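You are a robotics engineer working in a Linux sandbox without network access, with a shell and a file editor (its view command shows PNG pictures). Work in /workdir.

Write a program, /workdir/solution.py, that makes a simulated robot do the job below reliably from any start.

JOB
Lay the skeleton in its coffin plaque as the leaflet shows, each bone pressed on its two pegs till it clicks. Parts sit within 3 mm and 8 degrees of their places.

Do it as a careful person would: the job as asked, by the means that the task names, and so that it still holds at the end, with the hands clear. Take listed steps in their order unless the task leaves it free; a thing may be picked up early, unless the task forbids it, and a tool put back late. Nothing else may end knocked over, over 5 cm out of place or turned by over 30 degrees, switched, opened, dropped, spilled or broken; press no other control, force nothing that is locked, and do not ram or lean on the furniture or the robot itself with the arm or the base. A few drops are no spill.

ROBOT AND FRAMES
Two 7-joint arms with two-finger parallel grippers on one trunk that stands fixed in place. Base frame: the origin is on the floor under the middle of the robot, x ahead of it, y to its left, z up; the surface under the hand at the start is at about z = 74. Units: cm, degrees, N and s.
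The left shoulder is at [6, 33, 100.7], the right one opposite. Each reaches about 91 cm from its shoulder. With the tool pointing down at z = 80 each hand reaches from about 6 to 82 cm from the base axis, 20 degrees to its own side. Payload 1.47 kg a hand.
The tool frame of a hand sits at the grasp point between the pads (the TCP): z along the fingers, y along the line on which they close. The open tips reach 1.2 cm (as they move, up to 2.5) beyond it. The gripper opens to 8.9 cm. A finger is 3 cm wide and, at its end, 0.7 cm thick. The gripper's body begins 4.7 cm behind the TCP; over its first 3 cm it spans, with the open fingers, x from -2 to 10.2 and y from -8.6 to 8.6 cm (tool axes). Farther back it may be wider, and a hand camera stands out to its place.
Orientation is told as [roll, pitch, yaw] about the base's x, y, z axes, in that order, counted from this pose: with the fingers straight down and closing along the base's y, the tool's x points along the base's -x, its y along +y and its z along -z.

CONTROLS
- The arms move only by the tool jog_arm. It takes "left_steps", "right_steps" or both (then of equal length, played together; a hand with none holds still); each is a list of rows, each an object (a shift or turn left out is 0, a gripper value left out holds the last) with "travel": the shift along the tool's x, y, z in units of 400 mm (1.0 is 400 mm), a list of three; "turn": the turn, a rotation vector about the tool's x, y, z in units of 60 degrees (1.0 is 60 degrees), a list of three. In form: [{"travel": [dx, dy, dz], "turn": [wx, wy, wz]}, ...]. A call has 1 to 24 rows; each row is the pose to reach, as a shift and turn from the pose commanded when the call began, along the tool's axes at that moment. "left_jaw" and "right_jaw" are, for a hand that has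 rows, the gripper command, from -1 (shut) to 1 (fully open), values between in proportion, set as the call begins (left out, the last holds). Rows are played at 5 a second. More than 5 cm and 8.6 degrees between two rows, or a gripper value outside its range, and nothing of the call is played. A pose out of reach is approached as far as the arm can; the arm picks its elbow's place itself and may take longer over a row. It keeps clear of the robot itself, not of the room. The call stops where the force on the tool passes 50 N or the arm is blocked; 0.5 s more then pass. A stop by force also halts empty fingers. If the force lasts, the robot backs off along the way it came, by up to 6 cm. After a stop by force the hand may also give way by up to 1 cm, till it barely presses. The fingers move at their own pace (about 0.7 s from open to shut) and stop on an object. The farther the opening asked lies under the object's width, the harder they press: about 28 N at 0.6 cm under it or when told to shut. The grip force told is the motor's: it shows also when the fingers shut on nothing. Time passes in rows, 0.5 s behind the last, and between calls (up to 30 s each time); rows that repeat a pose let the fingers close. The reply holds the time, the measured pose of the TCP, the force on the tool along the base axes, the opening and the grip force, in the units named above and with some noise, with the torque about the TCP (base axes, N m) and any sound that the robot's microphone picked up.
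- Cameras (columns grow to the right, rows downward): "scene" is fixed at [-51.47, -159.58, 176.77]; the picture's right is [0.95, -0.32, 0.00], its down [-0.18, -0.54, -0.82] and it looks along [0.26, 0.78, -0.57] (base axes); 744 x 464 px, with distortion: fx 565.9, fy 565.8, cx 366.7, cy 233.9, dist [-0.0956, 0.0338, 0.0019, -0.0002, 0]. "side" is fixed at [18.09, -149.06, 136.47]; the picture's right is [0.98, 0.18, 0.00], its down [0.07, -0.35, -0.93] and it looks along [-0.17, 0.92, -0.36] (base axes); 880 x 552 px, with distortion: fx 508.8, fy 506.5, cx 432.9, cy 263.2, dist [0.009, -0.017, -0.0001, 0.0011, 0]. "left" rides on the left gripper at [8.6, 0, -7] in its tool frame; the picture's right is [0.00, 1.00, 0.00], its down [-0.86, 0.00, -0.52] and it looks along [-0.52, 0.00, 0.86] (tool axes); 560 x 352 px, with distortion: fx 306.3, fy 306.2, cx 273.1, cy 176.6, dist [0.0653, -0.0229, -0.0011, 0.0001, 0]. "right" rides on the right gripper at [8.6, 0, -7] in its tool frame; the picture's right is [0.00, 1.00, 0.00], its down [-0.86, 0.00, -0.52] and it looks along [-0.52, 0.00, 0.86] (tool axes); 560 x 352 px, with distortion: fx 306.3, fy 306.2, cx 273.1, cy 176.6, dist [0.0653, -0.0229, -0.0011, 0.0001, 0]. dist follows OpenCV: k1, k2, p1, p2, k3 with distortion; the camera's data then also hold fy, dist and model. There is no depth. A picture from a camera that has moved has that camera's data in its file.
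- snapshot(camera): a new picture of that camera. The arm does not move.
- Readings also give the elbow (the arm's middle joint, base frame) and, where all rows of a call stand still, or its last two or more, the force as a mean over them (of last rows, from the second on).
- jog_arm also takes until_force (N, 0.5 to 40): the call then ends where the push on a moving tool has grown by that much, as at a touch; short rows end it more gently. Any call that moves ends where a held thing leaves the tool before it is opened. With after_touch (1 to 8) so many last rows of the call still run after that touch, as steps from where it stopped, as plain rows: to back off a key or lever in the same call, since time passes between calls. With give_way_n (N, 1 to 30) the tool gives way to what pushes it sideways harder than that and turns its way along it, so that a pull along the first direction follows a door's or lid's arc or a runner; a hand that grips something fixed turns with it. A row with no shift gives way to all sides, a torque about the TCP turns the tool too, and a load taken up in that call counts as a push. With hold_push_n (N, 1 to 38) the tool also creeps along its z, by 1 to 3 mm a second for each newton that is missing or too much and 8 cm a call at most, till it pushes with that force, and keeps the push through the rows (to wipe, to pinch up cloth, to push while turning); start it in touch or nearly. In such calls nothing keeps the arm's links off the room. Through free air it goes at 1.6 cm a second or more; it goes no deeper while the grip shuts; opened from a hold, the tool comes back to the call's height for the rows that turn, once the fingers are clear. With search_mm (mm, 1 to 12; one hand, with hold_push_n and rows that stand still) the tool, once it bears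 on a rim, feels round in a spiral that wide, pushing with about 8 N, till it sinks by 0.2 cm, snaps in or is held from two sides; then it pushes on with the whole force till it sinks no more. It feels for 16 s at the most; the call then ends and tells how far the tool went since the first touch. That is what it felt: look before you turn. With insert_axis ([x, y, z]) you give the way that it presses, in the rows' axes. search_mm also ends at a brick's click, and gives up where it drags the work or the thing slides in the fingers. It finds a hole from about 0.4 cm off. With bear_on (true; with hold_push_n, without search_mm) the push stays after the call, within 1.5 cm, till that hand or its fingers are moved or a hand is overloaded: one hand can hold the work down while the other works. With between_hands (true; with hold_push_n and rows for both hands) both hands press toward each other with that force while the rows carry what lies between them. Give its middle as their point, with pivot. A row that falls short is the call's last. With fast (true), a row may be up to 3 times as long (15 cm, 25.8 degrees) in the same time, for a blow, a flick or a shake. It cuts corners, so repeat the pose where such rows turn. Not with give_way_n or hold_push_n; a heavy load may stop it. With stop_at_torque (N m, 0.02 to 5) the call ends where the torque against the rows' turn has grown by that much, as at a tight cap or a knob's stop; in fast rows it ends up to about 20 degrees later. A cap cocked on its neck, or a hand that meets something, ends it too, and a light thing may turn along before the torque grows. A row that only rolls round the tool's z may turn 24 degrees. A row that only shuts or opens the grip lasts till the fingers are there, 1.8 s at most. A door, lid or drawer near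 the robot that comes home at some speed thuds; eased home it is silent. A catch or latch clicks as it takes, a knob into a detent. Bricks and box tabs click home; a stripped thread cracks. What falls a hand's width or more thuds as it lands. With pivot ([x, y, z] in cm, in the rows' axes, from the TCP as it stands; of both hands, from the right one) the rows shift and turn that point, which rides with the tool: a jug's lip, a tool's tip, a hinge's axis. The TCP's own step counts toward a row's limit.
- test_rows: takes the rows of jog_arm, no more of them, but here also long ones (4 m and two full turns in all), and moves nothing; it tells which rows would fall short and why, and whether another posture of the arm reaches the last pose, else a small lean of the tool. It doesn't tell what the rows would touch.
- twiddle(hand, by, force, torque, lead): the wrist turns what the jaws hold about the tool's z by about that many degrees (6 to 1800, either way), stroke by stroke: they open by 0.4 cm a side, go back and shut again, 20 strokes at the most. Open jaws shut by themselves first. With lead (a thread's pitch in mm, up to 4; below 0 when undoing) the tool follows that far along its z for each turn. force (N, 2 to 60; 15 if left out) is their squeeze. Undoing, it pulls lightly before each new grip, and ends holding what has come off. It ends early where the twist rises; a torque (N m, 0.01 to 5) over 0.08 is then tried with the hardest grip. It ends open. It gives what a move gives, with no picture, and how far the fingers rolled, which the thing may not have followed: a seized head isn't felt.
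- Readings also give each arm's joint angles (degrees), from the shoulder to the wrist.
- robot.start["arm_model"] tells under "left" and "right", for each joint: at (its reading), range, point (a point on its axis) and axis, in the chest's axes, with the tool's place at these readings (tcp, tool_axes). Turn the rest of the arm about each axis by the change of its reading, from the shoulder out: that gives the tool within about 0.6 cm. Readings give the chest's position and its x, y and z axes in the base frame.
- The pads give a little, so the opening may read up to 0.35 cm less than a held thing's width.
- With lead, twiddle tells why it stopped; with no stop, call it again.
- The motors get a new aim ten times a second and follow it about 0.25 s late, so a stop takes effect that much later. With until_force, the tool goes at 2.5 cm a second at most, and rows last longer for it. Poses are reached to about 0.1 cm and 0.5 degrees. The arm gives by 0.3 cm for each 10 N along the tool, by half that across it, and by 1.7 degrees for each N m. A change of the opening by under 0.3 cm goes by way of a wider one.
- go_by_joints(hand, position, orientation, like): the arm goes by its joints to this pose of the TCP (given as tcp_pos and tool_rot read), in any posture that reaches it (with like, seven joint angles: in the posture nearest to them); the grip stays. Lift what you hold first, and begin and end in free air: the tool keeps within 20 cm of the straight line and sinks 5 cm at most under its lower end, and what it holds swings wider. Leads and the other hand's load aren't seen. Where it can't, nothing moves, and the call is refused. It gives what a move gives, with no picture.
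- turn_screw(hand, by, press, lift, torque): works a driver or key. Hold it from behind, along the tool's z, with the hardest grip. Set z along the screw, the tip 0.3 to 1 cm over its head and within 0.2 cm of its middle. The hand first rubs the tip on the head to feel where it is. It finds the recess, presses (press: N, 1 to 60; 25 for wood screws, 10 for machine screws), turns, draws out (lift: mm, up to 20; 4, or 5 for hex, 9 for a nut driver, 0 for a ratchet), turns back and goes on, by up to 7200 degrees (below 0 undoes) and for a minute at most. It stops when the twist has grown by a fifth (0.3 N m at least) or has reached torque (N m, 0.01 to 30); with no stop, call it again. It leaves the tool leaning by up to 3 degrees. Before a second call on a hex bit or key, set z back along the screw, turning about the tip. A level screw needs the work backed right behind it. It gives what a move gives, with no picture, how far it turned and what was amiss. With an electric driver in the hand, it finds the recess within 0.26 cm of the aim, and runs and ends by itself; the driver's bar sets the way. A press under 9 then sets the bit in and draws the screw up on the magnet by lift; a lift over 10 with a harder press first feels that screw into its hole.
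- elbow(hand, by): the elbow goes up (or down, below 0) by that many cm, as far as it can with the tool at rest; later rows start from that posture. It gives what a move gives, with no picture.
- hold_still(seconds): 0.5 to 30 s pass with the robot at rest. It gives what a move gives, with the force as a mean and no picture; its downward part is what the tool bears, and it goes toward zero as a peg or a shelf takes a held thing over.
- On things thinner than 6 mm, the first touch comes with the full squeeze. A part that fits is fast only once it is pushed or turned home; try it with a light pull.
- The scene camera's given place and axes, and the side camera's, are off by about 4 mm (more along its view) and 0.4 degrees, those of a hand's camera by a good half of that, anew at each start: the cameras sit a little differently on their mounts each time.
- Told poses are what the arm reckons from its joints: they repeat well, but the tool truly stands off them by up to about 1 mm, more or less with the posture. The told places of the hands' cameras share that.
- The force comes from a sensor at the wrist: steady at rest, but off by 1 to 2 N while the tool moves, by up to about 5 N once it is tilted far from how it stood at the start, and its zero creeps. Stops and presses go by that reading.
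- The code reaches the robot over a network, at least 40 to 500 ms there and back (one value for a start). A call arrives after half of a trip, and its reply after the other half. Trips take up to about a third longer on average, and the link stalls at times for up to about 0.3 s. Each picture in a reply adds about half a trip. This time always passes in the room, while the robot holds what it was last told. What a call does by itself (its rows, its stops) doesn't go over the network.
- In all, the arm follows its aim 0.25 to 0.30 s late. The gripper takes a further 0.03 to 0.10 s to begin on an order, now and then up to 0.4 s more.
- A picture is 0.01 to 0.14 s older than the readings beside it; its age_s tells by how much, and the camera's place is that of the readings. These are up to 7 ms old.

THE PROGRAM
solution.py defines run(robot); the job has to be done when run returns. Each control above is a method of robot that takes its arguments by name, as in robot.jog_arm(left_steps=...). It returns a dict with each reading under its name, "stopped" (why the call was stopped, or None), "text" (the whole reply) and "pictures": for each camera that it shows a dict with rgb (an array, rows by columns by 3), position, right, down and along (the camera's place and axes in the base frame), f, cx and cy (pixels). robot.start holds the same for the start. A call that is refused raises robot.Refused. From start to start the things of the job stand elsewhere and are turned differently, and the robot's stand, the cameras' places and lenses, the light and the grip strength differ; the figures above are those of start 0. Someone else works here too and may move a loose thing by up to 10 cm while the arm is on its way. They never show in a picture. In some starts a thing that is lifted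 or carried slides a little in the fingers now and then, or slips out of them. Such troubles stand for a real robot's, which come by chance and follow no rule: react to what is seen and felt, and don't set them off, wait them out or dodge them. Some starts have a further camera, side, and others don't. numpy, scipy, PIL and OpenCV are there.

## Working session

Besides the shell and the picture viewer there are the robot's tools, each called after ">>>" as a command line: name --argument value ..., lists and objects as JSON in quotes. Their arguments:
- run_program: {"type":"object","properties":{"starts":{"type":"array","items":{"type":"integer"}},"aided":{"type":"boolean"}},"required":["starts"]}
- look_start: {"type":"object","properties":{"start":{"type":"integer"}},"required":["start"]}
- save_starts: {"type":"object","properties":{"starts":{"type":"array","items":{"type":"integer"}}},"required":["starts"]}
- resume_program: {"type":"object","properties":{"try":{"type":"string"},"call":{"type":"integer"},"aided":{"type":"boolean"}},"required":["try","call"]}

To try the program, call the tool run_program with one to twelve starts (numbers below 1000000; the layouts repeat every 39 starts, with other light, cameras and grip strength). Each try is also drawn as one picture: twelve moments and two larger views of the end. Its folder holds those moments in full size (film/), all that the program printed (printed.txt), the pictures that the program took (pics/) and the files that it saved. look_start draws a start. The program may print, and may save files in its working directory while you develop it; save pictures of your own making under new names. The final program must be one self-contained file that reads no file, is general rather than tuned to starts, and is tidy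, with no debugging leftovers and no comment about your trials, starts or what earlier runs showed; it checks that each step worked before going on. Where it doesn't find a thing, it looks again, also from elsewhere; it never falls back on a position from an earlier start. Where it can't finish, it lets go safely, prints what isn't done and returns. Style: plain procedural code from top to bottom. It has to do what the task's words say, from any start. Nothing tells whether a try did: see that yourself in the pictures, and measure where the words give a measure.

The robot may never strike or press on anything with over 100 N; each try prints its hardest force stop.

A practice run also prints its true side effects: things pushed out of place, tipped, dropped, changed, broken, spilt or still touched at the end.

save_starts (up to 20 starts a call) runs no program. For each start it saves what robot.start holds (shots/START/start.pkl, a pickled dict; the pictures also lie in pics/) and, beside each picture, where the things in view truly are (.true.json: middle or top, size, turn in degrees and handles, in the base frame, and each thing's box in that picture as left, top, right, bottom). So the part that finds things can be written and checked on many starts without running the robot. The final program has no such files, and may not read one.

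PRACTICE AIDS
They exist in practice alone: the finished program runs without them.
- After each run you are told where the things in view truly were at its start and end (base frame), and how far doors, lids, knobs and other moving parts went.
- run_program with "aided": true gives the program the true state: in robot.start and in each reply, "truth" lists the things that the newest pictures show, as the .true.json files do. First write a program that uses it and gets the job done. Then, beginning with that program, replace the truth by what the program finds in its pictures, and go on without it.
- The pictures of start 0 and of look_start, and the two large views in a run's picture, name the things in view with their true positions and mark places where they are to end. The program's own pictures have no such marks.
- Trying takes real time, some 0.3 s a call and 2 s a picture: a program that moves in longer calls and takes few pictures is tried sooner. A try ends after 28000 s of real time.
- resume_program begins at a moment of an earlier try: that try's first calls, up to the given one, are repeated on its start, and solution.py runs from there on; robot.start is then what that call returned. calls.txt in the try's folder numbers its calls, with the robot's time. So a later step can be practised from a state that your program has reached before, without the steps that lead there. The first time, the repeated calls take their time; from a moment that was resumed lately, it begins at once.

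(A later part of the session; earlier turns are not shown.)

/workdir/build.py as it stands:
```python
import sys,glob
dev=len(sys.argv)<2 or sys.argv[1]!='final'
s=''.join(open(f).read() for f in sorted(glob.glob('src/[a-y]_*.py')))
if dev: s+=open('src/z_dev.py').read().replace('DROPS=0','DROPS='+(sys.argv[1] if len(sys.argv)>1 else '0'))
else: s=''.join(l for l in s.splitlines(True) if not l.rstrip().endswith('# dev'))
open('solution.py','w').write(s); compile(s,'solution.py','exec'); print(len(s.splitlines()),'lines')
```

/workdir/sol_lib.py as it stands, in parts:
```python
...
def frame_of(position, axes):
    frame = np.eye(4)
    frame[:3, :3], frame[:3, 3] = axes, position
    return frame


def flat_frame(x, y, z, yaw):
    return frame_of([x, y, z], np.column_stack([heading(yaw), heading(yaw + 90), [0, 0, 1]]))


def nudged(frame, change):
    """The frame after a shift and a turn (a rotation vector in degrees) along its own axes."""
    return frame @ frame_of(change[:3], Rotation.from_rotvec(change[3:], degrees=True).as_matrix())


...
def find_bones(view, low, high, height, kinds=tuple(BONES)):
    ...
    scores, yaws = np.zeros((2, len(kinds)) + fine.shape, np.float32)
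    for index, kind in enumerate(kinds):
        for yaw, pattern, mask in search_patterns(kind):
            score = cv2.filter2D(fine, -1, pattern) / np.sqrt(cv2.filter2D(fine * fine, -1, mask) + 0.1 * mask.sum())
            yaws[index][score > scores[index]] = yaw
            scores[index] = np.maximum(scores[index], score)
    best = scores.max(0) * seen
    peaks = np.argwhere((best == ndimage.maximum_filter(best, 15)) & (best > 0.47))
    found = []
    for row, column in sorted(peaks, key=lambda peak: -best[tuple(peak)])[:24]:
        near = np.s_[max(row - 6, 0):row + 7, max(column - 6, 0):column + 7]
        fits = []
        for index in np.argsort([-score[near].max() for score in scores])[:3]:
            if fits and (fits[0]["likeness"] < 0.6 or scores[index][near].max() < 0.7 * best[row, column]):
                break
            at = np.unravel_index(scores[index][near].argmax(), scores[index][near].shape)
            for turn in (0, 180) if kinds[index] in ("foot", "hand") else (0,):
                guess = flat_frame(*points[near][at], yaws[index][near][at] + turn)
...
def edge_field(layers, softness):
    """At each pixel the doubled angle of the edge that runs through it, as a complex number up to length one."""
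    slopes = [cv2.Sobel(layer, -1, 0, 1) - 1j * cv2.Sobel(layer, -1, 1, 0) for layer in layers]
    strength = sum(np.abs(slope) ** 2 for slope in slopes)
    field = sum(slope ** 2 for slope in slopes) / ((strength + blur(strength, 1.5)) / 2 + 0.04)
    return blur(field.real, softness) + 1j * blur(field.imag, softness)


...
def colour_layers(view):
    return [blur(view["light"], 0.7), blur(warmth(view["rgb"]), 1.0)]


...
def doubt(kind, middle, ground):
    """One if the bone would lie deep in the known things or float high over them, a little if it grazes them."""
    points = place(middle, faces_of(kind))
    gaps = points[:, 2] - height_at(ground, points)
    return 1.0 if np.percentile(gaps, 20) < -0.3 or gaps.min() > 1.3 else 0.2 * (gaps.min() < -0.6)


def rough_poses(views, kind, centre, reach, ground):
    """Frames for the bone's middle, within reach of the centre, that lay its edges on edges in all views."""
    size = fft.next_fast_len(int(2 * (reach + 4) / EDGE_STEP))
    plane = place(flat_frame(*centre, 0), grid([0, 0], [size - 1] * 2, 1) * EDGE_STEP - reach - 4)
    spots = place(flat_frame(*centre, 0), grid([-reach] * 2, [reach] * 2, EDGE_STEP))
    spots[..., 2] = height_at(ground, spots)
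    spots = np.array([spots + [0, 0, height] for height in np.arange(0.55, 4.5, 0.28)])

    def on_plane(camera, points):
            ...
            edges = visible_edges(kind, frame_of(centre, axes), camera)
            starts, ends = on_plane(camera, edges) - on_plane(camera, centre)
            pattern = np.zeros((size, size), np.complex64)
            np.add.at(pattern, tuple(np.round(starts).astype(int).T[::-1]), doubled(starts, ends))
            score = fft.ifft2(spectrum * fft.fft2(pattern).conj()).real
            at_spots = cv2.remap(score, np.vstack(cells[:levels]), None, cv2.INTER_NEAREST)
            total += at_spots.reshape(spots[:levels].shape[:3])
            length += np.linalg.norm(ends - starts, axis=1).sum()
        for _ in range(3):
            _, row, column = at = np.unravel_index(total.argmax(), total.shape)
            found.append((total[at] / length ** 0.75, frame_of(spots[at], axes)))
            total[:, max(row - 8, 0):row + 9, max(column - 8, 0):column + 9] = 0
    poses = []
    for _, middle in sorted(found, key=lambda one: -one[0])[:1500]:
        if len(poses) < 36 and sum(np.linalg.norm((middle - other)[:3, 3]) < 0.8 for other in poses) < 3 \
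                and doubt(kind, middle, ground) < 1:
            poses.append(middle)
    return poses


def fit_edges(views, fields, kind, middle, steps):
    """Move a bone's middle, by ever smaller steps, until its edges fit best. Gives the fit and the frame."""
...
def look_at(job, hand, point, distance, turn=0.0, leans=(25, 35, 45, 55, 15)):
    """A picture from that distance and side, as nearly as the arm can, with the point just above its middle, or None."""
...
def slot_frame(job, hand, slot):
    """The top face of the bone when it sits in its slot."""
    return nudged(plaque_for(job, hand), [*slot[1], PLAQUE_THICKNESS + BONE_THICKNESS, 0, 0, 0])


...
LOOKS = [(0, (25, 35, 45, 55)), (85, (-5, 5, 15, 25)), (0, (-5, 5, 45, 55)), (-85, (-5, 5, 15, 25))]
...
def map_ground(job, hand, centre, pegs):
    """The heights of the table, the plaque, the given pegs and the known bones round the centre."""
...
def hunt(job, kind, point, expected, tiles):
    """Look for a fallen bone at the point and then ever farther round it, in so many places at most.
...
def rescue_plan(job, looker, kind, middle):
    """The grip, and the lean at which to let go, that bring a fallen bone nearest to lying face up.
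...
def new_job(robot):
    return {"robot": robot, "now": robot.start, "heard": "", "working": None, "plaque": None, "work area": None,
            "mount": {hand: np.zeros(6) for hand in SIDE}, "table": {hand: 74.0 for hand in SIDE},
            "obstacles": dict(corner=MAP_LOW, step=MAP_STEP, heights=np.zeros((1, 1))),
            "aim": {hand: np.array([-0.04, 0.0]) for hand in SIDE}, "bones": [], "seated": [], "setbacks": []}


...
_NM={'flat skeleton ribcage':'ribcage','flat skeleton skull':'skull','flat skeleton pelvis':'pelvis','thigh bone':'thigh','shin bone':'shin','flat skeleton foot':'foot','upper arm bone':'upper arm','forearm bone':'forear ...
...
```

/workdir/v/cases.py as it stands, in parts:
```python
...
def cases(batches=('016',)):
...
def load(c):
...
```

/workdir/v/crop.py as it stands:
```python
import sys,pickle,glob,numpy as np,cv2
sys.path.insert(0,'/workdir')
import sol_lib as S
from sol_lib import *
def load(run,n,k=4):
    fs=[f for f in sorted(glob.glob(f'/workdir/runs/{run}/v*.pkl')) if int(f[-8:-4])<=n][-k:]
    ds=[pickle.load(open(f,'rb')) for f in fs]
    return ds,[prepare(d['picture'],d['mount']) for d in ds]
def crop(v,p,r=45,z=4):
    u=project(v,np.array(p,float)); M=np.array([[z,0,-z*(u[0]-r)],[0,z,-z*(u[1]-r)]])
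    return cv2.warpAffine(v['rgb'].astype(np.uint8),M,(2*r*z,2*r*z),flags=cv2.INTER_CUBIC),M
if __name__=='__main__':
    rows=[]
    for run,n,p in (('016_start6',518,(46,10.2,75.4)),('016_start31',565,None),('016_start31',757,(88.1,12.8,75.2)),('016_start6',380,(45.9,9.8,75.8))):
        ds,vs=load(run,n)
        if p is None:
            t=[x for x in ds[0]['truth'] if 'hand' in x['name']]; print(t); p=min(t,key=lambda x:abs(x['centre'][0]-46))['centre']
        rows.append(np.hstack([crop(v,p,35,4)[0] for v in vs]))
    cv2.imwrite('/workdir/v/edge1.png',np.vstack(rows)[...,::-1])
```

>>> run_program --starts '[15,5,8,13,24,23]' --aided true

```text
start 15: the program ran to its end; ended at 1412 s after 685 calls; force stops 0; side effects: none; picture: runs/020_start15/film.png
truly, at the start (base frame, cm): coffin plaque middle [70.2, 12.3, 75.0], turned -87.0 degrees; flat skeleton ribcage middle [79.5, -3.0, 74.5], turned -107.0 degrees; flat skeleton skull middle [65.6, -17.1, 74.5], turned -27.0 degrees; flat skeleton pelvis middle [43.3, -3.0, 74.5], turned -100.0 degrees; thigh bone middle [55.7, 26.9, 74.5], turned 160.0 degrees; thigh bone middle [83.3, -11.9, 74.5], turned 159.0 degrees; shin bone middle [63.6, 35.0, 74.5], turned 84.0 degrees; shin bone middle [47.3, 6.0, 74.5], turned 23.0 degrees; flat skeleton foot middle [70.8, 36.9, 74.5], turned -73.0 degrees; flat skeleton foot middle [69.1, -0.4, 74.5], turned 60.0 degrees; upper arm bone middle [81.1, 33.0, 74.5], turned -22.0 degrees; upper arm bone middle [62.9, -9.9, 74.5], turned 163.0 degrees; forearm bone middle [70.8, 29.4, 74.5], turned -125.0 degrees; forearm bone middle [56.0, -8.2, 74.5], turned 140.0 degrees; flat skeleton hand middle [61.3, 29.4, 74.5], turned 71.0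 degrees; flat skeleton hand middle [60.9, -3.4, 74.5], turned -163.0 degrees
truly, at the end (base frame, cm): coffin plaque middle [70.3, 12.3, 75.0], turned -87.0 degrees; flat skeleton ribcage middle [75.8, 12.5, 75.8], turned -87.0 degrees; flat skeleton skull middle [80.9, 12.8, 75.8], turned -87.0 degrees; flat skeleton pelvis middle [71.6, 12.3, 75.8], turned -87.0 degrees; thigh bone middle [67.4, 14.0, 75.8], turned 93.0 degrees; thigh bone middle [67.6, 10.2, 75.8], turned 93.0 degrees; shin bone middle [62.5, 13.8, 75.8], turned 93.0 degrees; shin bone middle [62.7, 10.0, 75.8], turned 92.0 degrees; flat skeleton foot middle [58.9, 9.8, 75.8], turned -88.0 degrees; flat skeleton foot middle [58.7, 13.6, 75.8], turned -87.0 degrees; upper arm bone middle [76.2, 7.3, 75.8], turned 93.0 degrees; upper arm bone middle [75.7, 17.8, 75.8], turned -87.0 degrees; forearm bone middle [72.0, 17.7, 75.8], turned -88.0 degrees; forearm bone middle [72.5, 7.1, 75.8], turned -87.0 degrees; flat skeleton hand middle [68.7, 17.5, 75.8], turned -87.0 degrees; flat skeleton hand middle [69.2, 6.9, 75.8], turned -87.0 degrees
The thigh slipped from the fingers and is looked for.
The foot slipped from the fingers and is looked for.
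The foot slipped from the fingers and is looked for.
The hand slipped from the fingers and is looked for.
All fifteen bones have clicked on their pegs.

start 5: the program ran to its end; ended at 1566 s after 682 calls; force stops 0; side effects: none; picture: runs/020_start5/film.png
truly, at the start (base frame, cm): coffin plaque middle [65.3, -4.0, 75.0], turned -91.0 degrees; flat skeleton ribcage middle [40.0, -12.9, 74.5], turned 171.0 degrees; flat skeleton skull middle [69.4, -18.7, 74.5], turned 145.0 degrees; flat skeleton pelvis middle [71.9, -33.4, 74.5], turned -145.0 degrees; thigh bone middle [63.4, 14.7, 74.5], turned 92.0 degrees; thigh bone middle [46.2, -34.4, 74.5], turned -93.0 degrees; shin bone middle [61.6, 8.4, 74.5], turned -97.0 degrees; shin bone middle [63.5, -35.6, 74.5], turned -103.0 degrees; flat skeleton foot middle [53.4, 12.5, 74.5], turned -57.0 degrees; flat skeleton foot middle [55.0, -34.5, 74.5], turned 3.0 degrees; upper arm bone middle [44.5, 17.3, 74.5], turned -54.0 degrees; upper arm bone middle [41.0, -21.6, 74.5], turned -106.0 degrees; forearm bone middle [41.3, -0.9, 74.5], turned -127.0 degrees; forearm bone middle [53.1, -20.3, 74.5], turned 64.0 degrees; flat skeleton hand middle [47.9, -2.4, 74.5], turned -147.0 degrees; flat skeleton hand middle [82.6, -38.4, 74.5], turned 51.0 degrees
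truly, at the end (base frame, cm): coffin plaque middle [65.3, -4.0, 75.0], turned -91.0 degrees; flat skeleton ribcage middle [70.8, -4.1, 75.8], turned -91.0 degrees; flat skeleton skull middle [75.9, -4.2, 75.8], turned -91.0 degrees; flat skeleton pelvis middle [66.6, -4.1, 75.8], turned -90.0 degrees; thigh bone middle [62.5, -2.1, 75.8], turned -90.0 degrees; thigh bone middle [62.5, -5.9, 75.8], turned -91.0 degrees; shin bone middle [57.6, -2.0, 75.8], turned -91.0 degrees; shin bone middle [57.6, -5.8, 75.8], turned -91.0 degrees; flat skeleton foot middle [53.9, -2.0, 75.8], turned -91.0 degrees; flat skeleton foot middle [53.8, -5.8, 75.8], turned -91.0 degrees; upper arm bone middle [71.1, 1.2, 75.8], turned -90.0 degrees; upper arm bone middle [70.9, -9.4, 75.8], turned -91.0 degrees; forearm bone middle [67.4, 1.2, 75.8], turned -91.0 degrees; forearm bone middle [67.2, -9.4, 75.8], turned 89.0 degrees; flat skeleton hand middle [64.1, 1.3, 75.8], turned -90.0 degrees; flat skeleton hand middle [63.9, -9.3, 75.8], turned -91.0 degrees
The pelvis slipped from the fingers and is looked for.
The thigh slipped from the fingers and is looked for.
The upper arm slipped from the fingers and is looked for.
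The hand slipped from the fingers and is looked for.
All fifteen bones have clicked on their pegs.

start 8: the program ran to its end; ended at 1544 s after 729 calls; force stops 0; side effects: none; picture: runs/020_start8/film.png
truly, at the start (base frame, cm): coffin plaque middle [65.4, 5.4, 75.0], turned -89.0 degrees; flat skeleton ribcage middle [75.6, -21.0, 74.5], turned 142.0 degrees; flat skeleton skull middle [60.3, -27.5, 74.5], turned -8.0 degrees; flat skeleton pelvis middle [71.3, -8.6, 74.5], turned -149.0 degrees; thigh bone middle [46.0, 4.4, 74.5], turned 108.0 degrees; thigh bone middle [55.8, -16.3, 74.5], turned 114.0 degrees; shin bone middle [59.4, 17.6, 74.5], turned -92.0 degrees; shin bone middle [62.6, -16.8, 74.5], turned 1.0 degrees; flat skeleton foot middle [67.0, 31.5, 74.5], turned -98.0 degrees; flat skeleton foot middle [74.5, -14.2, 74.5], turned 1.0 degrees; upper arm bone middle [53.3, 28.2, 74.5], turned 94.0 degrees; upper arm bone middle [36.2, -13.4, 74.5], turned -131.0 degrees; forearm bone middle [71.2, 18.3, 74.5], turned -149.0 degrees; forearm bone middle [49.7, -9.7, 74.5], turned -24.0 degrees; flat skeleton hand middle [63.3, -10.0, 74.5], turned 49.0 degrees; flat skeleton hand middle [56.7, -8.3, 74.5], turned -118.0 degrees
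truly, at the end (base frame, cm): coffin plaque middle [65.5, 5.4, 75.0], turned -89.0 degrees; flat skeleton ribcage middle [71.0, 5.4, 75.8], turned -89.0 degrees; flat skeleton skull middle [76.1, 5.5, 75.8], turned -89.0 degrees; flat skeleton pelvis middle [66.8, 5.4, 75.8], turned -89.0 degrees; thigh bone middle [62.7, 3.4, 75.8], turned 91.0 degrees; thigh bone middle [62.7, 7.2, 75.8], turned 91.0 degrees; shin bone middle [57.8, 3.4, 75.8], turned -89.0 degrees; shin bone middle [57.8, 7.2, 75.8], turned -89.0 degrees; flat skeleton foot middle [54.0, 7.1, 75.8], turned -89.0 degrees; flat skeleton foot middle [54.1, 3.3, 75.8], turned -90.0 degrees; upper arm bone middle [71.2, 10.7, 75.8], turned 90.0 degrees; upper arm bone middle [71.3, 0.1, 75.8], turned -90.0 degrees; forearm bone middle [67.5, 10.7, 75.8], turned -90.0 degrees; forearm bone middle [67.6, 0.1, 75.8], turned 92.0 degrees; flat skeleton hand middle [64.1, 10.7, 75.8], turned -89.0 degrees; flat skeleton hand middle [64.3, 0.1, 75.8], turned -90.0 degrees
The shin slipped from the fingers and is looked for.
The forearm slipped from the fingers and is looked for.
The hand slipped from the fingers and is looked for.
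The hand slipped from the fingers and is looked for.
All fifteen bones have clicked on their pegs.

start 13: the program ran to its end; ended at 1113 s after 573 calls; force stops 0; side effects: none; picture: runs/020_start13/film.png
truly, at the start (base frame, cm): coffin plaque middle [64.0, 9.0, 75.0], turned -90.0 degrees; flat skeleton ribcage middle [70.1, -4.8, 74.5], turned -176.0 degrees; flat skeleton skull middle [59.3, -17.0, 74.5], turned 17.0 degrees; flat skeleton pelvis middle [66.8, -15.9, 74.5], turned 119.0 degrees; thigh bone middle [70.4, 24.6, 74.5], turned 57.0 degrees; thigh bone middle [55.8, -7.3, 74.5], turned -50.0 degrees; shin bone middle [61.5, 24.0, 74.5], turned -129.0 degrees; shin bone middle [78.1, -6.0, 74.5], turned -122.0 degrees; flat skeleton foot middle [76.9, 24.2, 74.5], turned 109.0 degrees; flat skeleton foot middle [80.8, -22.3, 74.5], turned 154.0 degrees; upper arm bone middle [70.1, 31.8, 74.5], turned 122.0 degrees; upper arm bone middle [56.3, -24.3, 74.5], turned -10.0 degrees; forearm bone middle [46.0, 15.8, 74.5], turned -6.0 degrees; forearm bone middle [75.1, -14.3, 74.5], turned -149.0 degrees; flat skeleton hand middle [48.2, -4.1, 74.5], turned 13.0 degrees; flat skeleton hand middle [38.6, -5.7, 74.5], turned 126.0 degrees
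truly, at the end (base frame, cm): coffin plaque middle [66.8, 12.7, 75.0], turned -86.0 degrees; flat skeleton ribcage middle [72.3, 13.1, 75.8], turned -86.0 degrees; flat skeleton skull middle [77.4, 13.5, 75.8], turned -86.0 degrees; flat skeleton pelvis middle [68.1, 12.8, 75.8], turned -86.0 degrees; thigh bone middle [63.9, 14.3, 75.8], turned 95.0 degrees; thigh bone middle [64.2, 10.6, 75.8], turned -85.0 degrees; shin bone middle [59.0, 14.0, 75.8], turned -86.0 degrees; shin bone middle [59.3, 10.2, 75.8], turned 94.0 degrees; flat skeleton foot middle [55.5, 9.9, 75.8], turned -86.0 degrees; flat skeleton foot middle [55.2, 13.7, 75.8], turned -85.0 degrees; upper arm bone middle [72.1, 18.4, 75.8], turned 94.0 degrees; upper arm bone middle [72.9, 7.8, 75.8], turned 95.0 degrees; forearm bone middle [68.4, 18.1, 75.8], turned 94.0 degrees; forearm bone middle [69.2, 7.5, 75.8], turned -86.0 degrees; flat skeleton hand middle [65.9, 7.3, 75.8], turned -86.0 degrees; flat skeleton hand middle [65.1, 17.8, 75.8], turned -85.0 degrees
The shin slipped from the fingers and is looked for.
The upper arm slipped from the fingers and is looked for.
The hand slipped from the fingers and is looked for.
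The hand slipped from the fingers and is looked for.
All fifteen bones have clicked on their pegs.

start 24: the program ran to its end; ended at 2900 s after 1226 calls; force stops 0; side effects: none; picture: runs/020_start24/film.png
truly, at the start (base frame, cm): coffin plaque middle [64.7, 9.6, 75.0], turned -91.0 degrees; flat skeleton ribcage middle [71.7, -19.6, 74.5], turned 130.0 degrees; flat skeleton skull middle [59.9, -20.3, 74.5], turned 37.0 degrees; flat skeleton pelvis middle [71.3, -6.0, 74.5], turned -169.0 degrees; thigh bone middle [47.8, 31.4, 74.5], turned -16.0 degrees; thigh bone middle [78.2, -4.2, 74.5], turned -42.0 degrees; shin bone middle [63.6, 28.1, 74.5], turned -55.0 degrees; shin bone middle [48.4, -2.5, 74.5], turned -76.0 degrees; flat skeleton foot middle [55.2, 24.1, 74.5], turned -7.0 degrees; flat skeleton foot middle [45.6, 4.6, 74.5], turned 168.0 degrees; upper arm bone middle [76.8, 24.5, 74.5], turned -20.0 degrees; upper arm bone middle [52.3, -17.5, 74.5], turned -28.0 degrees; forearm bone middle [44.8, 19.3, 74.5], turned -26.0 degrees; forearm bone middle [80.2, -15.7, 74.5], turned -114.0 degrees; flat skeleton hand middle [71.6, 31.1, 74.5], turned -75.0 degrees; flat skeleton hand middle [85.5, -15.8, 74.5], turned -58.0 degrees
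truly, at the end (base frame, cm): coffin plaque middle [64.7, 9.6, 75.0], turned -91.0 degrees; flat skeleton ribcage middle [70.2, 9.5, 75.8], turned -91.0 degrees; flat skeleton skull middle [75.3, 9.5, 75.8], turned -90.0 degrees; flat skeleton pelvis middle [66.0, 9.6, 75.8], turned -91.0 degrees; thigh bone middle [61.9, 11.5, 75.8], turned -90.0 degrees; thigh bone middle [61.9, 7.7, 75.8], turned -90.0 degrees; shin bone middle [57.0, 11.5, 75.8], turned 90.0 degrees; shin bone middle [57.0, 7.7, 75.8], turned -91.0 degrees; flat skeleton foot middle [53.2, 11.6, 75.8], turned -91.0 degrees; flat skeleton foot middle [53.2, 7.8, 75.8], turned -91.0 degrees; upper arm bone middle [70.4, 14.8, 75.8], turned -90.0 degrees; upper arm bone middle [70.3, 4.2, 75.8], turned 90.0 degrees; forearm bone middle [66.7, 14.8, 75.8], turned -91.0 degrees; forearm bone middle [66.6, 4.2, 75.8], turned -91.0 degrees; flat skeleton hand middle [63.4, 14.9, 75.8], turned -91.0 degrees; flat skeleton hand middle [63.3, 4.3, 75.8], turned -90.0 degrees
The skull slipped from the fingers and is looked for.
The shin slipped from the fingers and is looked for.
The shin slipped from the fingers and is looked for.
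The forearm slipped from the fingers and is looked for.
The hand slipped from the fingers and is looked for.
All fifteen bones have clicked on their pegs.

start 23: the program ran to its end; ended at 1168 s after 595 calls; force stops 0; side effects: none; picture: runs/020_start23/film.png
truly, at the start (base frame, cm): coffin plaque middle [50.6, 0.0, 75.0], turned -88.0 degrees; flat skeleton ribcage middle [62.3, -21.6, 74.5], turned -92.0 degrees; flat skeleton skull middle [75.0, -21.8, 74.5], turned -82.0 degrees; flat skeleton pelvis middle [53.3, -17.3, 74.5], turned -108.0 degrees; thigh bone middle [69.9, 11.2, 74.5], turned 47.0 degrees; thigh bone middle [43.8, -15.5, 74.5], turned 34.0 degrees; shin bone middle [73.1, 4.9, 74.5], turned 36.0 degrees; shin bone middle [53.2, -32.3, 74.5], turned 17.0 degrees; flat skeleton foot middle [55.8, 22.6, 74.5], turned -64.0 degrees; flat skeleton foot middle [43.7, 16.5, 74.5], turned 34.0 degrees; upper arm bone middle [73.8, 24.9, 74.5], turned 7.0 degrees; upper arm bone middle [77.6, -6.8, 74.5], turned 138.0 degrees; forearm bone middle [56.9, 18.0, 74.5], turned -89.0 degrees; forearm bone middle [67.6, -15.8, 74.5], turned -80.0 degrees; flat skeleton hand middle [68.8, -7.6, 74.5], turned 4.0 degrees; flat skeleton hand middle [68.3, -24.2, 74.5], turned -93.0 degrees
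truly, at the end (base frame, cm): coffin plaque middle [50.6, 0.0, 75.0], turned -88.0 degrees; flat skeleton ribcage middle [56.1, 0.3, 75.8], turned -87.0 degrees; flat skeleton skull middle [61.2, 0.5, 75.8], turned -88.0 degrees; flat skeleton pelvis middle [51.9, 0.1, 75.8], turned -88.0 degrees; thigh bone middle [47.8, 1.8, 75.8], turned 93.0 degrees; thigh bone middle [47.9, -2.0, 75.8], turned -88.0 degrees; shin bone middle [42.9, 1.6, 75.8], turned 92.0 degrees; shin bone middle [43.0, -2.2, 75.8], turned 92.0 degrees; flat skeleton foot middle [39.1, 1.5, 75.8], turned -87.0 degrees; flat skeleton foot middle [39.2, -2.3, 75.8], turned -87.0 degrees; upper arm bone middle [56.1, 5.6, 75.8], turned 92.0 degrees; upper arm bone middle [56.6, -5.0, 75.8], turned 92.0 degrees; forearm bone middle [52.4, 5.4, 75.8], turned 93.0 degrees; forearm bone middle [52.9, -5.2, 75.8], turned -87.0 degrees; flat skeleton hand middle [49.1, 5.3, 75.8], turned -87.0 degrees; flat skeleton hand middle [49.5, -5.3, 75.8], turned -88.0 degrees
The skull slipped from the fingers and is looked for.
The thigh slipped from the fingers and is looked for.
The foot slipped from the fingers and is looked for.
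The forearm slipped from the fingers and is looked for.
All fifteen bones have clicked on their pegs.
```

```bash
cd /workdir; python3 build.py >/dev/null; cp solution.py sol_lib.py; cp final_v6.py solution.py; r=runs/020_start24; grep -n "DROP\|RESCUE\|rescue\|NOTE\|SLID\|travel short\|NO PLAN\| fallen [a-z ]* [234] " $r/log.txt | cut -c1-230 | head -70; echo; grep " plaque \|calibrate" runs/020_start13/log.txt | head -6 | cut -c1-200
```

```text
26:#111 DROP skull 1 [65.43, 4.05, 82.65, 29.03, 55.0]
31:#123 fallen skull 4 [66.94, 5.18, 76.31] normal [0.16, 0.14, 0.98] votes [2.38,0] true [[[67.00,5.20,76.20],13]]
32:#123 RESCUE hand=left pose=[66.94, 5.18, 78.47, 11.18, 0.0] width=4.29 play=0.45 overlap=0.50 way=[left,0,1] slope=0.11 lean=10 cost=6.60
33:#128 rescue held 4.23 True
35:#144 fallen skull 4 [55.91, -4.0, 74.59] normal [0.01, -0.0, 1.0] votes [2.44,0] true [[[55.90,-4.00,74.50],0]]
85:#256 DROP shin 6 [58.31, 20.93, 82.77, 19.74, -25.0]
90:#268 fallen shin 4 [54.41, 19.62, 74.57] normal [-0.0, 0.02, 1.0] votes [2.35,0] true [[[54.40,19.60,74.50],0]]
92:#276 fallen shin 4 [54.4, 19.64, 74.59] normal [-0.0, 0.01, 1.0] votes [2.46,0] true [[[54.40,19.60,74.50],0]]
101:#298 fallen shin 4 [52.28, 13.68, 75.8] normal [-0.0, -0.0, 1.0] votes [2.42,0] true [[[52.30,13.60,75.70],0]]
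102:#298 RESCUE hand=left pose=[52.42, 13.02, 78.18, -77.63, 10.0] width=4.20 play=0.45 overlap=0.62 way=[left,1,1] slope=0.00 lean=10 cost=-5.97
103:#303 rescue held 4.20 True
105:#319 fallen shin 4 [50.03, -2.0, 74.63] normal [-0.04, -0.0, 1.0] votes [2.45,0] true [[[50.00,-2.00,74.50],0]]
155:#429 DROP forearm 11 [57.57, 16.13, 82.83, -30.19, -25.0]
164:#474 travel short left 0 [40.87, 5.93, 88.48, -37.82, 25.0] True [40.84, 5.97, 88.46, -37.83, 25.1] None [-121.70,10.50,157.30,153.00,-15.40,12.10,11.50]
168:#505 travel short left 0 [73.0, 28.88, 89.1, -3.52, -5.0] True [72.97, 28.84, 89.08, -3.2, -5.0] None [-156.20,-61.80,128.70,47.30,42.40,89.90,-14.50]
179:#532 NO PLAN forearm 0 0
183:#544 NO PLAN forearm 1 0
184:#562 NO PLAN forearm 2 0
197:#630 fallen forearm 4 [66.78, 4.21, 76.61] normal [-0.04, 0.09, 1.0] votes [1.70,0] true [[[66.60,4.30,75.80],0]]
199:#639 travel short right 0 [42.23, -11.48, 88.45, 30.71, 25.0] True [42.21, -11.53, 88.39, 30.62, 25.1] None [166.80,19.00,-129.90,154.60,41.80,16.50,-30.30]
207:#695 NO PLAN forearm 3 0
209:#714 travel short right 0 [82.23, -51.04, 82.09, 0.04, 34.0] True [82.25, -50.98, 82.18, -0.07, 34.2] None [-175.40,-58.80,151.10,69.70,59.00,30.80,-49.80]
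215:#726 NO PLAN forearm 4 0
216:#744 NO PLAN forearm 5 0
228:#809 travel short right 0 [43.58, -14.15, 88.45, 26.64, 25.0] True [43.56, -14.12, 88.44, 26.54, 24.8] None [158.00,21.10,-125.10,153.80,47.10,18.90,-34.20]
236:#865 fallen forearm 4 [54.36, 18.79, 75.62] normal [-0.25, 0.97, 0.02] votes [0,-0.23] true [[[54.40,18.80,75.50],90]]
238:#873 fallen forearm 4 [54.37, 18.78, 75.62] normal [-0.24, 0.97, -0.0] votes [0.18,-0.08] true [[[54.40,18.80,75.50],90]]
239:#873 RESCUE hand=left pose=[53.98, 20.37, 77.1, 103.8, -26.0] width=1.91 play=0.45 overlap=0.68 way=[left,0,1] slope=0.02 lean=60 cost=10.32
240:#879 rescue held 1.85 True
242:#895 fallen forearm 4 [50.06, -1.92, 74.6] normal [0.04, -0.04, 1.0] votes [2.46,0] true [[[50.10,-2.00,74.50],0]]
256:#925 DROP hand 13 [65.94, 24.2, 81.8, 8.23, 10.0]
264:#961 fallen hand 4 [57.69, 23.35, 74.63] normal [-0.03, 0.04, 1.0] votes [-0.89,0] true [[[57.60,23.40,74.50],180]]
266:#969 fallen hand 4 [57.65, 23.38, 74.6] normal [0.03, 0.01, 1.0] votes [-1.12,0] true [[[57.60,23.40,74.50],180]]
267:#969 RESCUE hand=left pose=[58.2, 23.31, 77.03, -6.63, -26.0] width=2.23 play=0.45 overlap=0.56 way=[left,0,1] slope=0.01 lean=60 cost=75.01
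268:#974 rescue held 2.21 True
287:#1078 NO PLAN hand 0 0
288:#1096 NO PLAN hand 1 0
289:#1113 travel short right 0 [62.95, -4.22, 92.87, 21.0, 53.0] True [62.9, -4.18, 92.79, 21.14, 53.0] None [-139.80,-20.40,171.20,127.40,19.00,-20.90,-8.70]
290:#1117 NO PLAN hand 2 0
291:#1118 travel short right 0 [60.78, 6.85, 97.95, 36.03, 25.0] True [60.78, 6.86, 97.95, 35.77, 25.0] None [-135.80,-23.50,170.50,93.50,5.30,38.50,-2.90]
297:#1153 travel short left 0 [69.14, 12.37, 86.08, -18.09, 45.0] True [69.16, 12.36, 86.1, -17.97, 44.7] None [-150.40,-32.60,176.60,102.30,100.20,-4.90,-92.70]
301:#1175 fallen hand 4 [49.95, -1.94, 75.51] normal [0.95, 0.32, -0.0] votes [0.35,-0.03] true [[[50.00,-2.00,75.40],90]]
302:#1175 RESCUE hand=left pose=[51.5, -1.42, 77.09, 18.77, -26.0] width=2.21 play=0.45 overlap=0.64 way=[left,0,1] slope=0.01 lean=60 cost=6.43
303:#1180 rescue held 2.21 True
305:#1196 fallen hand 4 [50.17, -1.95, 74.59] normal [-0.01, 0.04, 1.0] votes [2.14,0] true [[[50.20,-1.90,74.50],0]]

#34 plaque [67.0, 12.7] -86.00 was [64.06, 9.12] -90.04
#44 calibrate right [22,28,26] [-0.11, 0.06, -0.14, -0.09, 0.04, 0.02, 66.83, 12.72, 73.99, -85.67] felt 74.00 res [0.13,0.11,0.11]
#56 calibrate left [30,24,23] [-0.1, -0.1, -0.35, 0.05, -0.05, 0.0, 66.89, 12.62, 73.98, -85.82] felt 73.99 res [0.22,0.21,0.18]
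#218 plaque [67.02, 12.65] -85.40 was [66.86, 12.62] -85.89
#372 plaque [67.02, 12.6] -85.20 was [66.85, 12.62] -85.91
#458 plaque [66.95, 12.8] -86.20 was [66.75, 12.68] -85.72
```

```bash
cd /workdir; cat > /tmp/near.py <<'E'
import sys; sys.path.insert(0,'/workdir')
import sol_lib as S
from sol_lib import *
S.log=lambda *a:None
job=new_job(type("R",(),{"start":0})); job["plaque"]=flat_frame(63.4,12.4,74,-86.5); job["working"]="left"
job["work area"]=cv2.convexHull(np.array([(43,-3),(47,6),(55,27),(63,35),(81,33),(83,-12),(65,-17)],np.float32))
asked=[]
S.look_for_fallen=lambda job,hand,kind,spot,expected=None: asked.append((hand,spot.round(1)))
S.hunt(job,"foot",np.array([31.2,12.9,75]),None,1); print("looked at",asked)
S.travel=lambda *a,**k:True; S.take_picture=lambda *a:1
for p in ((31.2,12.9),(28,20),(30,30),(26,0),(30,-25),(24,12)):
    hand="left" if p[1]>-6 else "right"
    n=[S.look_at(job,hand,np.array([*p,75.5]),23,t,l) for t,l in LOOKS]
    mid=nudged(flat_frame(*p,74.55,130),[0,0,0,0,180,0])
    plan=rescue_plan(job,hand,"foot",mid)
    print(p,hand,n,plan and (plan["hand"],plan["pose"].round(1),plan["lean"],round(plan["cost"])))
E
python3 /tmp/near.py
```

```text
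looked at [('left', array([31.2, 12.9]))]
(31.2, 12.9) left [None, 1, 1, 1] ('left', array([ 31.3,  12.8,  77. , -50. , -26. ]), 60, 75)
(28, 20) left [None, 1, 1, 1] ('left', array([ 28.1,  20.1,  77. ,  40. , -26. ]), 60, 75)
(30, 30) left [None, 1, 1, 1] ('left', array([ 30.1,  30.1,  77. ,  40. , -26. ]), 60, 75)
(26, 0) left [1, 1, 1, 1] ('left', array([ 26.1,   0.1,  77. ,  40. , -26. ]), 60, 75)
(30, -25) right [None, 1, 1, 1] ('right', array([ 30.1, -25.1,  77. , -50. , -26. ]), 60, 75)
(24, 12) left [None, 1, 1, 1] ('left', array([ 24.1,  12.1,  77. ,  40. , -26. ]), 60, 75)
```

```bash
cd /workdir; r=runs/020_start24; sed -n '155,162p;228,238p;268,274p;296,301p' $r/log.txt | cut -c1-200; sed -n '93,100p' $r/log.txt | cut -c1-200
```

```text
#429 DROP forearm 11 [57.57, 16.13, 82.83, -30.19, -25.0]
#429 LOST None
#433 plaque [64.84, 9.59] -89.20 was [64.65, 9.58] -90.43
#433   by pegs [64.67, 9.64] -90.59
#441 fallen fits [[0.42,[61.78, 11.67, 77.65],True],[0.40,[61.86, 11.6, 76.47],False],[0.39,[57.48, 11.57, 76.7],True]]
#449 fallen fits [[0.43,[57.45, 7.61, 76.49],False],[0.39,[57.38, 7.24, 76.43],True],[0.37,[62.29, 7.57, 76.66],False]]
#457 fallen fits [[0.42,[52.67, 14.82, 77.2],True],[0.36,[52.7, 14.28, 75.72],True],[0.36,[52.67, 15.52, 74.93],False]]
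#465 fallen fits [[0.40,[63.17, 11.69, 77.87],True],[0.39,[68.92, 18.77, 74.42],True],[0.37,[69.04, 18.52, 75.32],True]]
#809 travel short right 0 [43.58, -14.15, 88.45, 26.64, 25.0] True [43.56, -14.12, 88.44, 26.54, 24.8] None [158.00,21.10,-125.10,153.80,47.10,18.90,-34.20]
#819 fallen fits [[0.27,[40.41, -18.25, 74.28],False],[0.24,[40.68, -18.1, 74.84],True],[0.23,[51.71, -19.24, 75.52],True]]
#827 fallen fits [[0.47,[66.56, 4.31, 76.67],False],[0.42,[54.39, 4.18, 76.98],True],[0.40,[54.01, 4.17, 76.75],True]]
#835 fallen fits [[0.43,[53.16, 4.09, 77.3],True],[0.41,[52.62, 4.09, 76.01],True],[0.40,[55.62, 3.59, 76.3],True]]
#841 fallen fits [[0.56,[87.73, 13.19, 76.23],True],[0.55,[78.77, 11.95, 75.28],False],[0.52,[79.33, 12.01, 76.55],True]]
#849 fallen fits [[0.46,[72.36, 9.98, 76.56],False],[0.45,[72.4, 10.03, 76.72],True],[0.44,[78.06, 10.22, 75.32],False]]
#857 fallen fits [[0.45,[58.31, 17.04, 74.39],False],[0.39,[61.81, 7.88, 76.96],True],[0.35,[64.71, 17.66, 75.49],True]]
#865 fallen fits [[0.63,[54.36, 18.79, 75.62],True],[0.38,[53.32, 13.15, 76.33],True],[0.37,[53.39, 13.11, 76.4],True]]
#865 fallen forearm 4 [54.36, 18.79, 75.62] normal [-0.25, 0.97, 0.02] votes [0,-0.23] true [[[54.40,18.80,75.50],90]]
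#873 fallen fits [[0.65,[54.37, 18.78, 75.62],True],[0.45,[58.33, 16.72, 74.36],True],[0.42,[59.89, 17.02, 74.47],True]]
#873 fallen forearm 4 [54.37, 18.78, 75.62] normal [-0.24, 0.97, -0.0] votes [0.18,-0.08] true [[[54.40,18.80,75.50],90]]
#974 rescue held 2.21 True
#990 fallen fits [[0.36,[51.29, 6.35, 78.0],True],[0.33,[51.34, 5.93, 77.88],True],[0.32,[54.29, 3.13, 76.19],True]]
#1000 fallen fits [[0.27,[42.16, -20.58, 74.63],True],[0.24,[42.2, -20.61, 74.58],True],[0.21,[43.57, -19.81, 76.03],True]]
#1008 fallen fits [[0.38,[67.54, 1.74, 76.81],True],[0.37,[66.86, 1.87, 76.8],True],[0.35,[67.38, 1.76, 77.34],True]]
#1018 fallen fits [[0.44,[57.43, 11.22, 76.73],True],[0.42,[56.49, 11.4, 76.46],False],[0.34,[54.01, 3.94, 76.91],True]]
#1028 fallen fits [[0.29,[54.81, -19.99, 74.75],False],[0.25,[55.01, -19.88, 74.89],True],[0.22,[55.74, -18.28, 76.39],True]]
#1038 fallen fits [[0.38,[29.1, 19.21, 76.32],True],[0.33,[29.17, 19.37, 76.55],True],[0.30,[29.3, 7.45, 76.64],True]]
#1148 fallen fits [[0.44,[57.47, 11.22, 76.56],True],[0.42,[57.33, 7.57, 76.43],False],[0.35,[54.78, 4.96, 77.15],True]]
#1153 travel short left 0 [69.14, 12.37, 86.08, -18.09, 45.0] True [69.16, 12.36, 86.1, -17.97, 44.7] None [-150.40,-32.60,176.60,102.30,100.20,-4.90,-92.70]
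#1159 fallen fits [[0.52,[78.04, 8.3, 77.63],True],[0.49,[75.7, 4.57, 75.74],False],[0.47,[74.71, 3.94, 75.46],False]]
#1167 fallen fits [[0.39,[70.92, 15.06, 76.46],False],[0.35,[72.23, 17.98, 76.21],True],[0.34,[66.7, 17.18, 77.82],False]]
#1175 fallen fits [[0.59,[49.95, -1.94, 75.51],True],[0.34,[54.24, 3.34, 74.4],True],[0.30,[44.43, 4.28, 74.68],True]]
#1175 fallen hand 4 [49.95, -1.94, 75.51] normal [0.95, 0.32, -0.0] votes [0.35,-0.03] true [[[50.00,-2.00,75.40],90]]
#276 PLAN shin hand=left turn=180 lean=10 slot=[shin,[-1.90,-7.70]] cost=0.83 flip=-180 [54.4, 19.64] t 531.10
#278 close look shin 0.90 [54.39, 19.62] 104.87 was [54.4, 19.64] print 0.93
#280 touch True 74.03
#284 gripped shin like 0.89 moved [-0.02, -0.0] -0.08 w 1.85 true [[0.01,0.08,0.06,0,0]]
#286 LOST None
#290 plaque [64.85, 9.59] -89.40 was [64.64, 9.63] -90.43
#290   by pegs [64.67, 9.65] -90.44
#298 fallen fits [[0.93,[52.28, 13.68, 75.8],True],[0.47,[56.92, 7.71, 76.61],False],[0.40,[50.06, 9.69, 74.73],False]]
```

```bash
cd /workdir/v; cat allfits.py; cat anfits.py | head -40; nproc; cat > one2.py <<'E'
from cases import *
from crop import crop
from sol_lib import _NM
cs={(c['run'],c['n']):c for c in cases(('020',))}
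rows=[]
for key,p in ((('020_start24',990),(50,-2,75.4)),(('020_start24',441),(54.4,18.8,75.5)),(('020_start24',457),(54.4,18.8,75.5))):
    c=cs[key]; job,hand,vs,centre,truth=load(c)
    print(key,len(vs),centre.round(1),[(x['centre'],x['tilt']) for x in truth if _NM[x['name']]==c['kind']])
    ims=[crop(v,p,50,3)[0] for v in vs]; rows.append(np.hstack(ims+[ims[0]*0]*(4-len(ims))))
cv2.imwrite('edge1.png',np.vstack(rows)[...,::-1])
E
python3 one2.py
```

```text
import os
os.environ['OMP_NUM_THREADS']='1'; os.environ['OPENBLAS_NUM_THREADS']='1'
from cases import *
from sol_lib import _NM
cv2.setNumThreads(1)
def gaps(kind,m,ground):
    p=place(m,faces_of(kind)); return p[:,2]-height_at(ground,p)
def rest(kind,m,ground):
    g=gaps(kind,m,ground); return g.min()<1.3 and np.percentile(g,15)>-0.4
S.may_rest=rest
part=int(sys.argv[1]); out={}
for c in cases()[part::2]:
    job,hand,vs,centre,truth=load(c); kind=c['kind']
    if len(vs)<2: continue
    job['bones']=[dict(kind=_NM[x['name']],likeness=0.9,frame=flat_frame(*x['centre'][:2],job['table'][hand]+1.1,x['yaw'])) for x in truth if _NM[x['name']]!=kind and x['centre'][2]<74.7]
    ground=map_ground(job,hand,centre,[])
    soft, sharp = ([edge_field(colour_layers(view), softness) for view in vs] for softness in (2.0, 0.7))
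    fits = [fit_edges(vs, soft, kind, m, (0.15, 0.08)) for m in rough_poses(vs, kind, centre, 8, ground)]
    fits = [fit_edges(vs, sharp, kind, m, (0.08, 0.08, 0.04, 0.04, 0.02)) for _, m in sorted(fits, key=lambda fit: -fit[0])[:12]]
    out[(c['run'],c['n'])]=dict(c,views=len(vs),centre=centre,truth=[x for x in truth if _NM[x['name']]==kind],fits=[(s,m,np.percentile(gaps(kind,m,ground),[0,10,20,30,50])) for s,m in sorted(fits,key=lambda f:-f[0])])
    pickle.dump(out,open(f'/workdir/v/fits{part}.pkl','wb'))
import pickle,numpy as np
F={}
for i in (0,1): F.update(pickle.load(open(f'/workdir/v/fits{i}.pkl','rb')))
pos=[];neg=[]
for key,c in sorted(F.items()):
    def err(m): return min([np.linalg.norm(m[:3,3]-x['centre']) for x in c['truth']]+[99])
    def tr(m): return min(c['truth'],key=lambda x:np.linalg.norm(m[:3,3]-x['centre']))
    fs=c['fits']
    if not fs: print('nofits',key); continue
    good=[f for f in fs if err(f[1])<0.6]; bad=[f for f in fs if err(f[1])>=0.6]
    if good: f=good[0]; pos.append((f[0],key,c['kind'],c['views'],f[2].round(2).tolist(),tr(f[1])['centre'],tr(f[1])['tilt'],np.linalg.norm(f[1][:2,3]-c['centre'][:2]).round(1)))
    for f in bad[:3]:
        if not good or np.linalg.norm((f[1]-good[0][1])[:3,3])>2: neg.append((f[0],key,c['kind'],c['views'],f[2].round(2).tolist(),f[1][:3,3].round(1).tolist(),round(err(f[1]),1)))
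print(len(F),len(pos))
print('POS low'); [print('%.2f'%p[0],*p[1:]) for p in sorted(pos)[:14]]
print('POS gaps'); [print('%.2f'%p[0],*p[1:]) for p in sorted(pos,key=lambda p:p[4][0])[:10]]
print('POS gaps20'); [print('%.2f'%p[0],*p[1:]) for p in sorted(pos,key=lambda p:p[4][2])[:6]]
print('POS float'); [print('%.2f'%p[0],*p[1:]) for p in sorted(pos,key=lambda p:-p[4][0])[:6]]
for v in (4,3,2):
    print('NEG',v); [print('%.2f'%p[0],*p[1:]) for p in sorted([n for n in neg if n[3]==v])[::-1][:22 if v==4 else 10]]
2
('020_start24', 990) 4 [50.  -1.9 75.5] [([50.0, -2.0, 75.4], 90), ([85.5, -15.8, 74.5], 0)]
('020_start24', 441) 4 [57.7 16.  75.5] [([54.4, 18.8, 75.5], 90), ([80.2, -15.7, 74.5], 0)]
('020_start24', 457) 4 [44.5 16.  75.5] [([54.4, 18.8, 75.5], 90), ([80.2, -15.7, 74.5], 0)]
```

View /workdir/v/edge1.png

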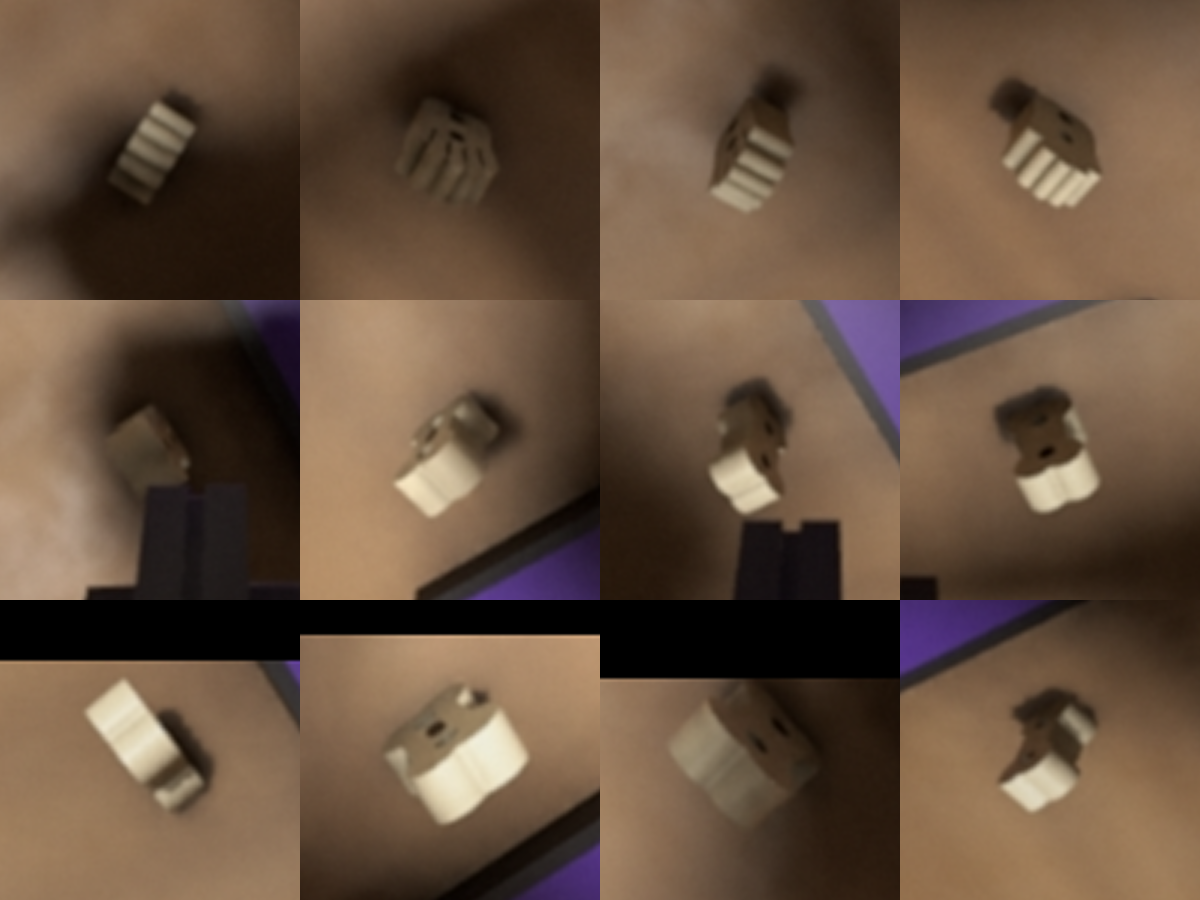

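```bash
cd /workdir/v; grep -n "EDGE_STEP =" ../src/b_vision.py; cat > tiles.py <<'E'
import os
os.environ['OMP_NUM_THREADS']='1'; os.environ['OPENBLAS_NUM_THREADS']='1'
from cases import *
from sol_lib import _NM
import inspect as I_, importlib
I=importlib.import_module('inspect')
cv2.setNumThreads(1)
src=I.getsource(S.rough_poses)
a=src.index('        for _ in range(3):'); 
src=src[:a]+'''        T=total.shape[1]//4+1
        for r,c in product(range(4),repeat=2):
            part=total[:,r*T:r*T+T,c*T:c*T+T]; at=np.unravel_index(part.argmax(),part.shape)
            tiled.append((part[at]/length**0.75,frame_of(spots[at[0],r*T+at[1],c*T+at[2]],axes),r*4+c))
'''+src[a:src.index('    poses = []')]+'    return found,tiled\n'
src=src.replace('    found = []\n','    found = []; tiled=[]\n').replace('def rough_poses','def rough2')
exec(src,S.__dict__)
def select(found,kind,ground,total,per_tile,limit):
    poses=[]; count={}
    for n,(s,m,*t) in enumerate(sorted(found,key=lambda o:-o[0])[:limit]):
        t=t[0] if t else 0
        if len(poses)>=total: break
        if count.get(t,0)<per_tile and sum(np.linalg.norm((m-o)[:3,3])<0.8 for o in poses)<3 and doubt(kind,m,ground)<1:
            poses.append(m); count[t]=count.get(t,0)+1
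    return poses
part=int(sys.argv[1]); out={}; todo=[]
for c in cases(('016','018','019','020')):
    r=load(c)
    if r is None: continue
    job,hand,vs,centre,truth=r; kind=c['kind']
    if len(vs)<2: continue
    seated=[slot_frame(job,hand,s)[:2,3] for s in job['seated']]
    ts=[x for x in truth if _NM[x['name']]==kind and np.abs(np.array(x['centre'])[:2]-centre[:2]).max()<7.8 and not any(np.linalg.norm(p-x['centre'][:2])<0.5 for p in seated)]
    if not ts or (c['old']>0.8): continue
    todo.append(c)
print(len(todo),flush=True)
for c in todo[part::2]:
    job,hand,vs,centre,truth=load(c); kind=c['kind']
    seated=[slot_frame(job,hand,s)[:2,3] for s in job['seated']]
    ts=[x for x in truth if _NM[x['name']]==kind and np.abs(np.array(x['centre'])[:2]-centre[:2]).max()<7.8 and not any(np.linalg.norm(p-x['centre'][:2])<0.5 for p in seated)]
    job['bones']=[dict(kind=_NM[x['name']],likeness=0.9,frame=flat_frame(*x['centre'][:2],job['table'][hand]+1.1,x['yaw'])) for x in truth if _NM[x['name']]!=kind and x['centre'][2]<74.7]
    ground=map_ground(job,hand,centre,[])
    soft, sharp = ([edge_field(colour_layers(view), softness) for view in vs] for softness in (2.0, 0.7))
    found,tiled=S.rough2(vs,kind,centre,8,ground); res={}; c1={}; c2={}
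    for name,poses in (('old',select(found,kind,ground,36,99,1500)),('t36_4',select(tiled,kind,ground,36,4,6000)),('t48_4',select(tiled,kind,ground,48,4,12000)),('t60_5',select(tiled,kind,ground,60,5,12000))):
        fits=[]
        for m in poses:
            k=m.tobytes()
            if k not in c1: c1[k]=fit_edges(vs,soft,kind,m,(0.15,0.08))
            fits.append(c1[k])
        f2=[]
        for _,m in sorted(fits,key=lambda f:-f[0])[:12]:
            k=m.tobytes()
            if k not in c2: c2[k]=fit_edges(vs,sharp,kind,m,(0.08,0.08,0.04,0.04,0.02))
            s,m=c2[k]; f2.append((s-doubt(kind,m,ground),min(np.linalg.norm(m[:3,3]-x['centre']) for x in ts)))
        res[name]=(max([s for s,e in f2 if e<0.6]+[0]),max([s for s,e in f2 if e>=0.6]+[0]))
    out[(c['run'],c['n'])]=(kind,len(vs),[x['tilt'] for x in ts],res)
    pickle.dump(out,open(f'/workdir/v/tiles{part}.pkl','wb'))
E
(python3 tiles.py 0 > t0.txt 2>&1 & python3 tiles.py 1 > t1.txt 2>&1; wait); cat t0.txt t1.txt | tail -20
```

```text
228:EDGE_STEP = 0.15
Still running in the background as job /tmp/bash_jobs.1000/46118381a353 (pid 8721).
```

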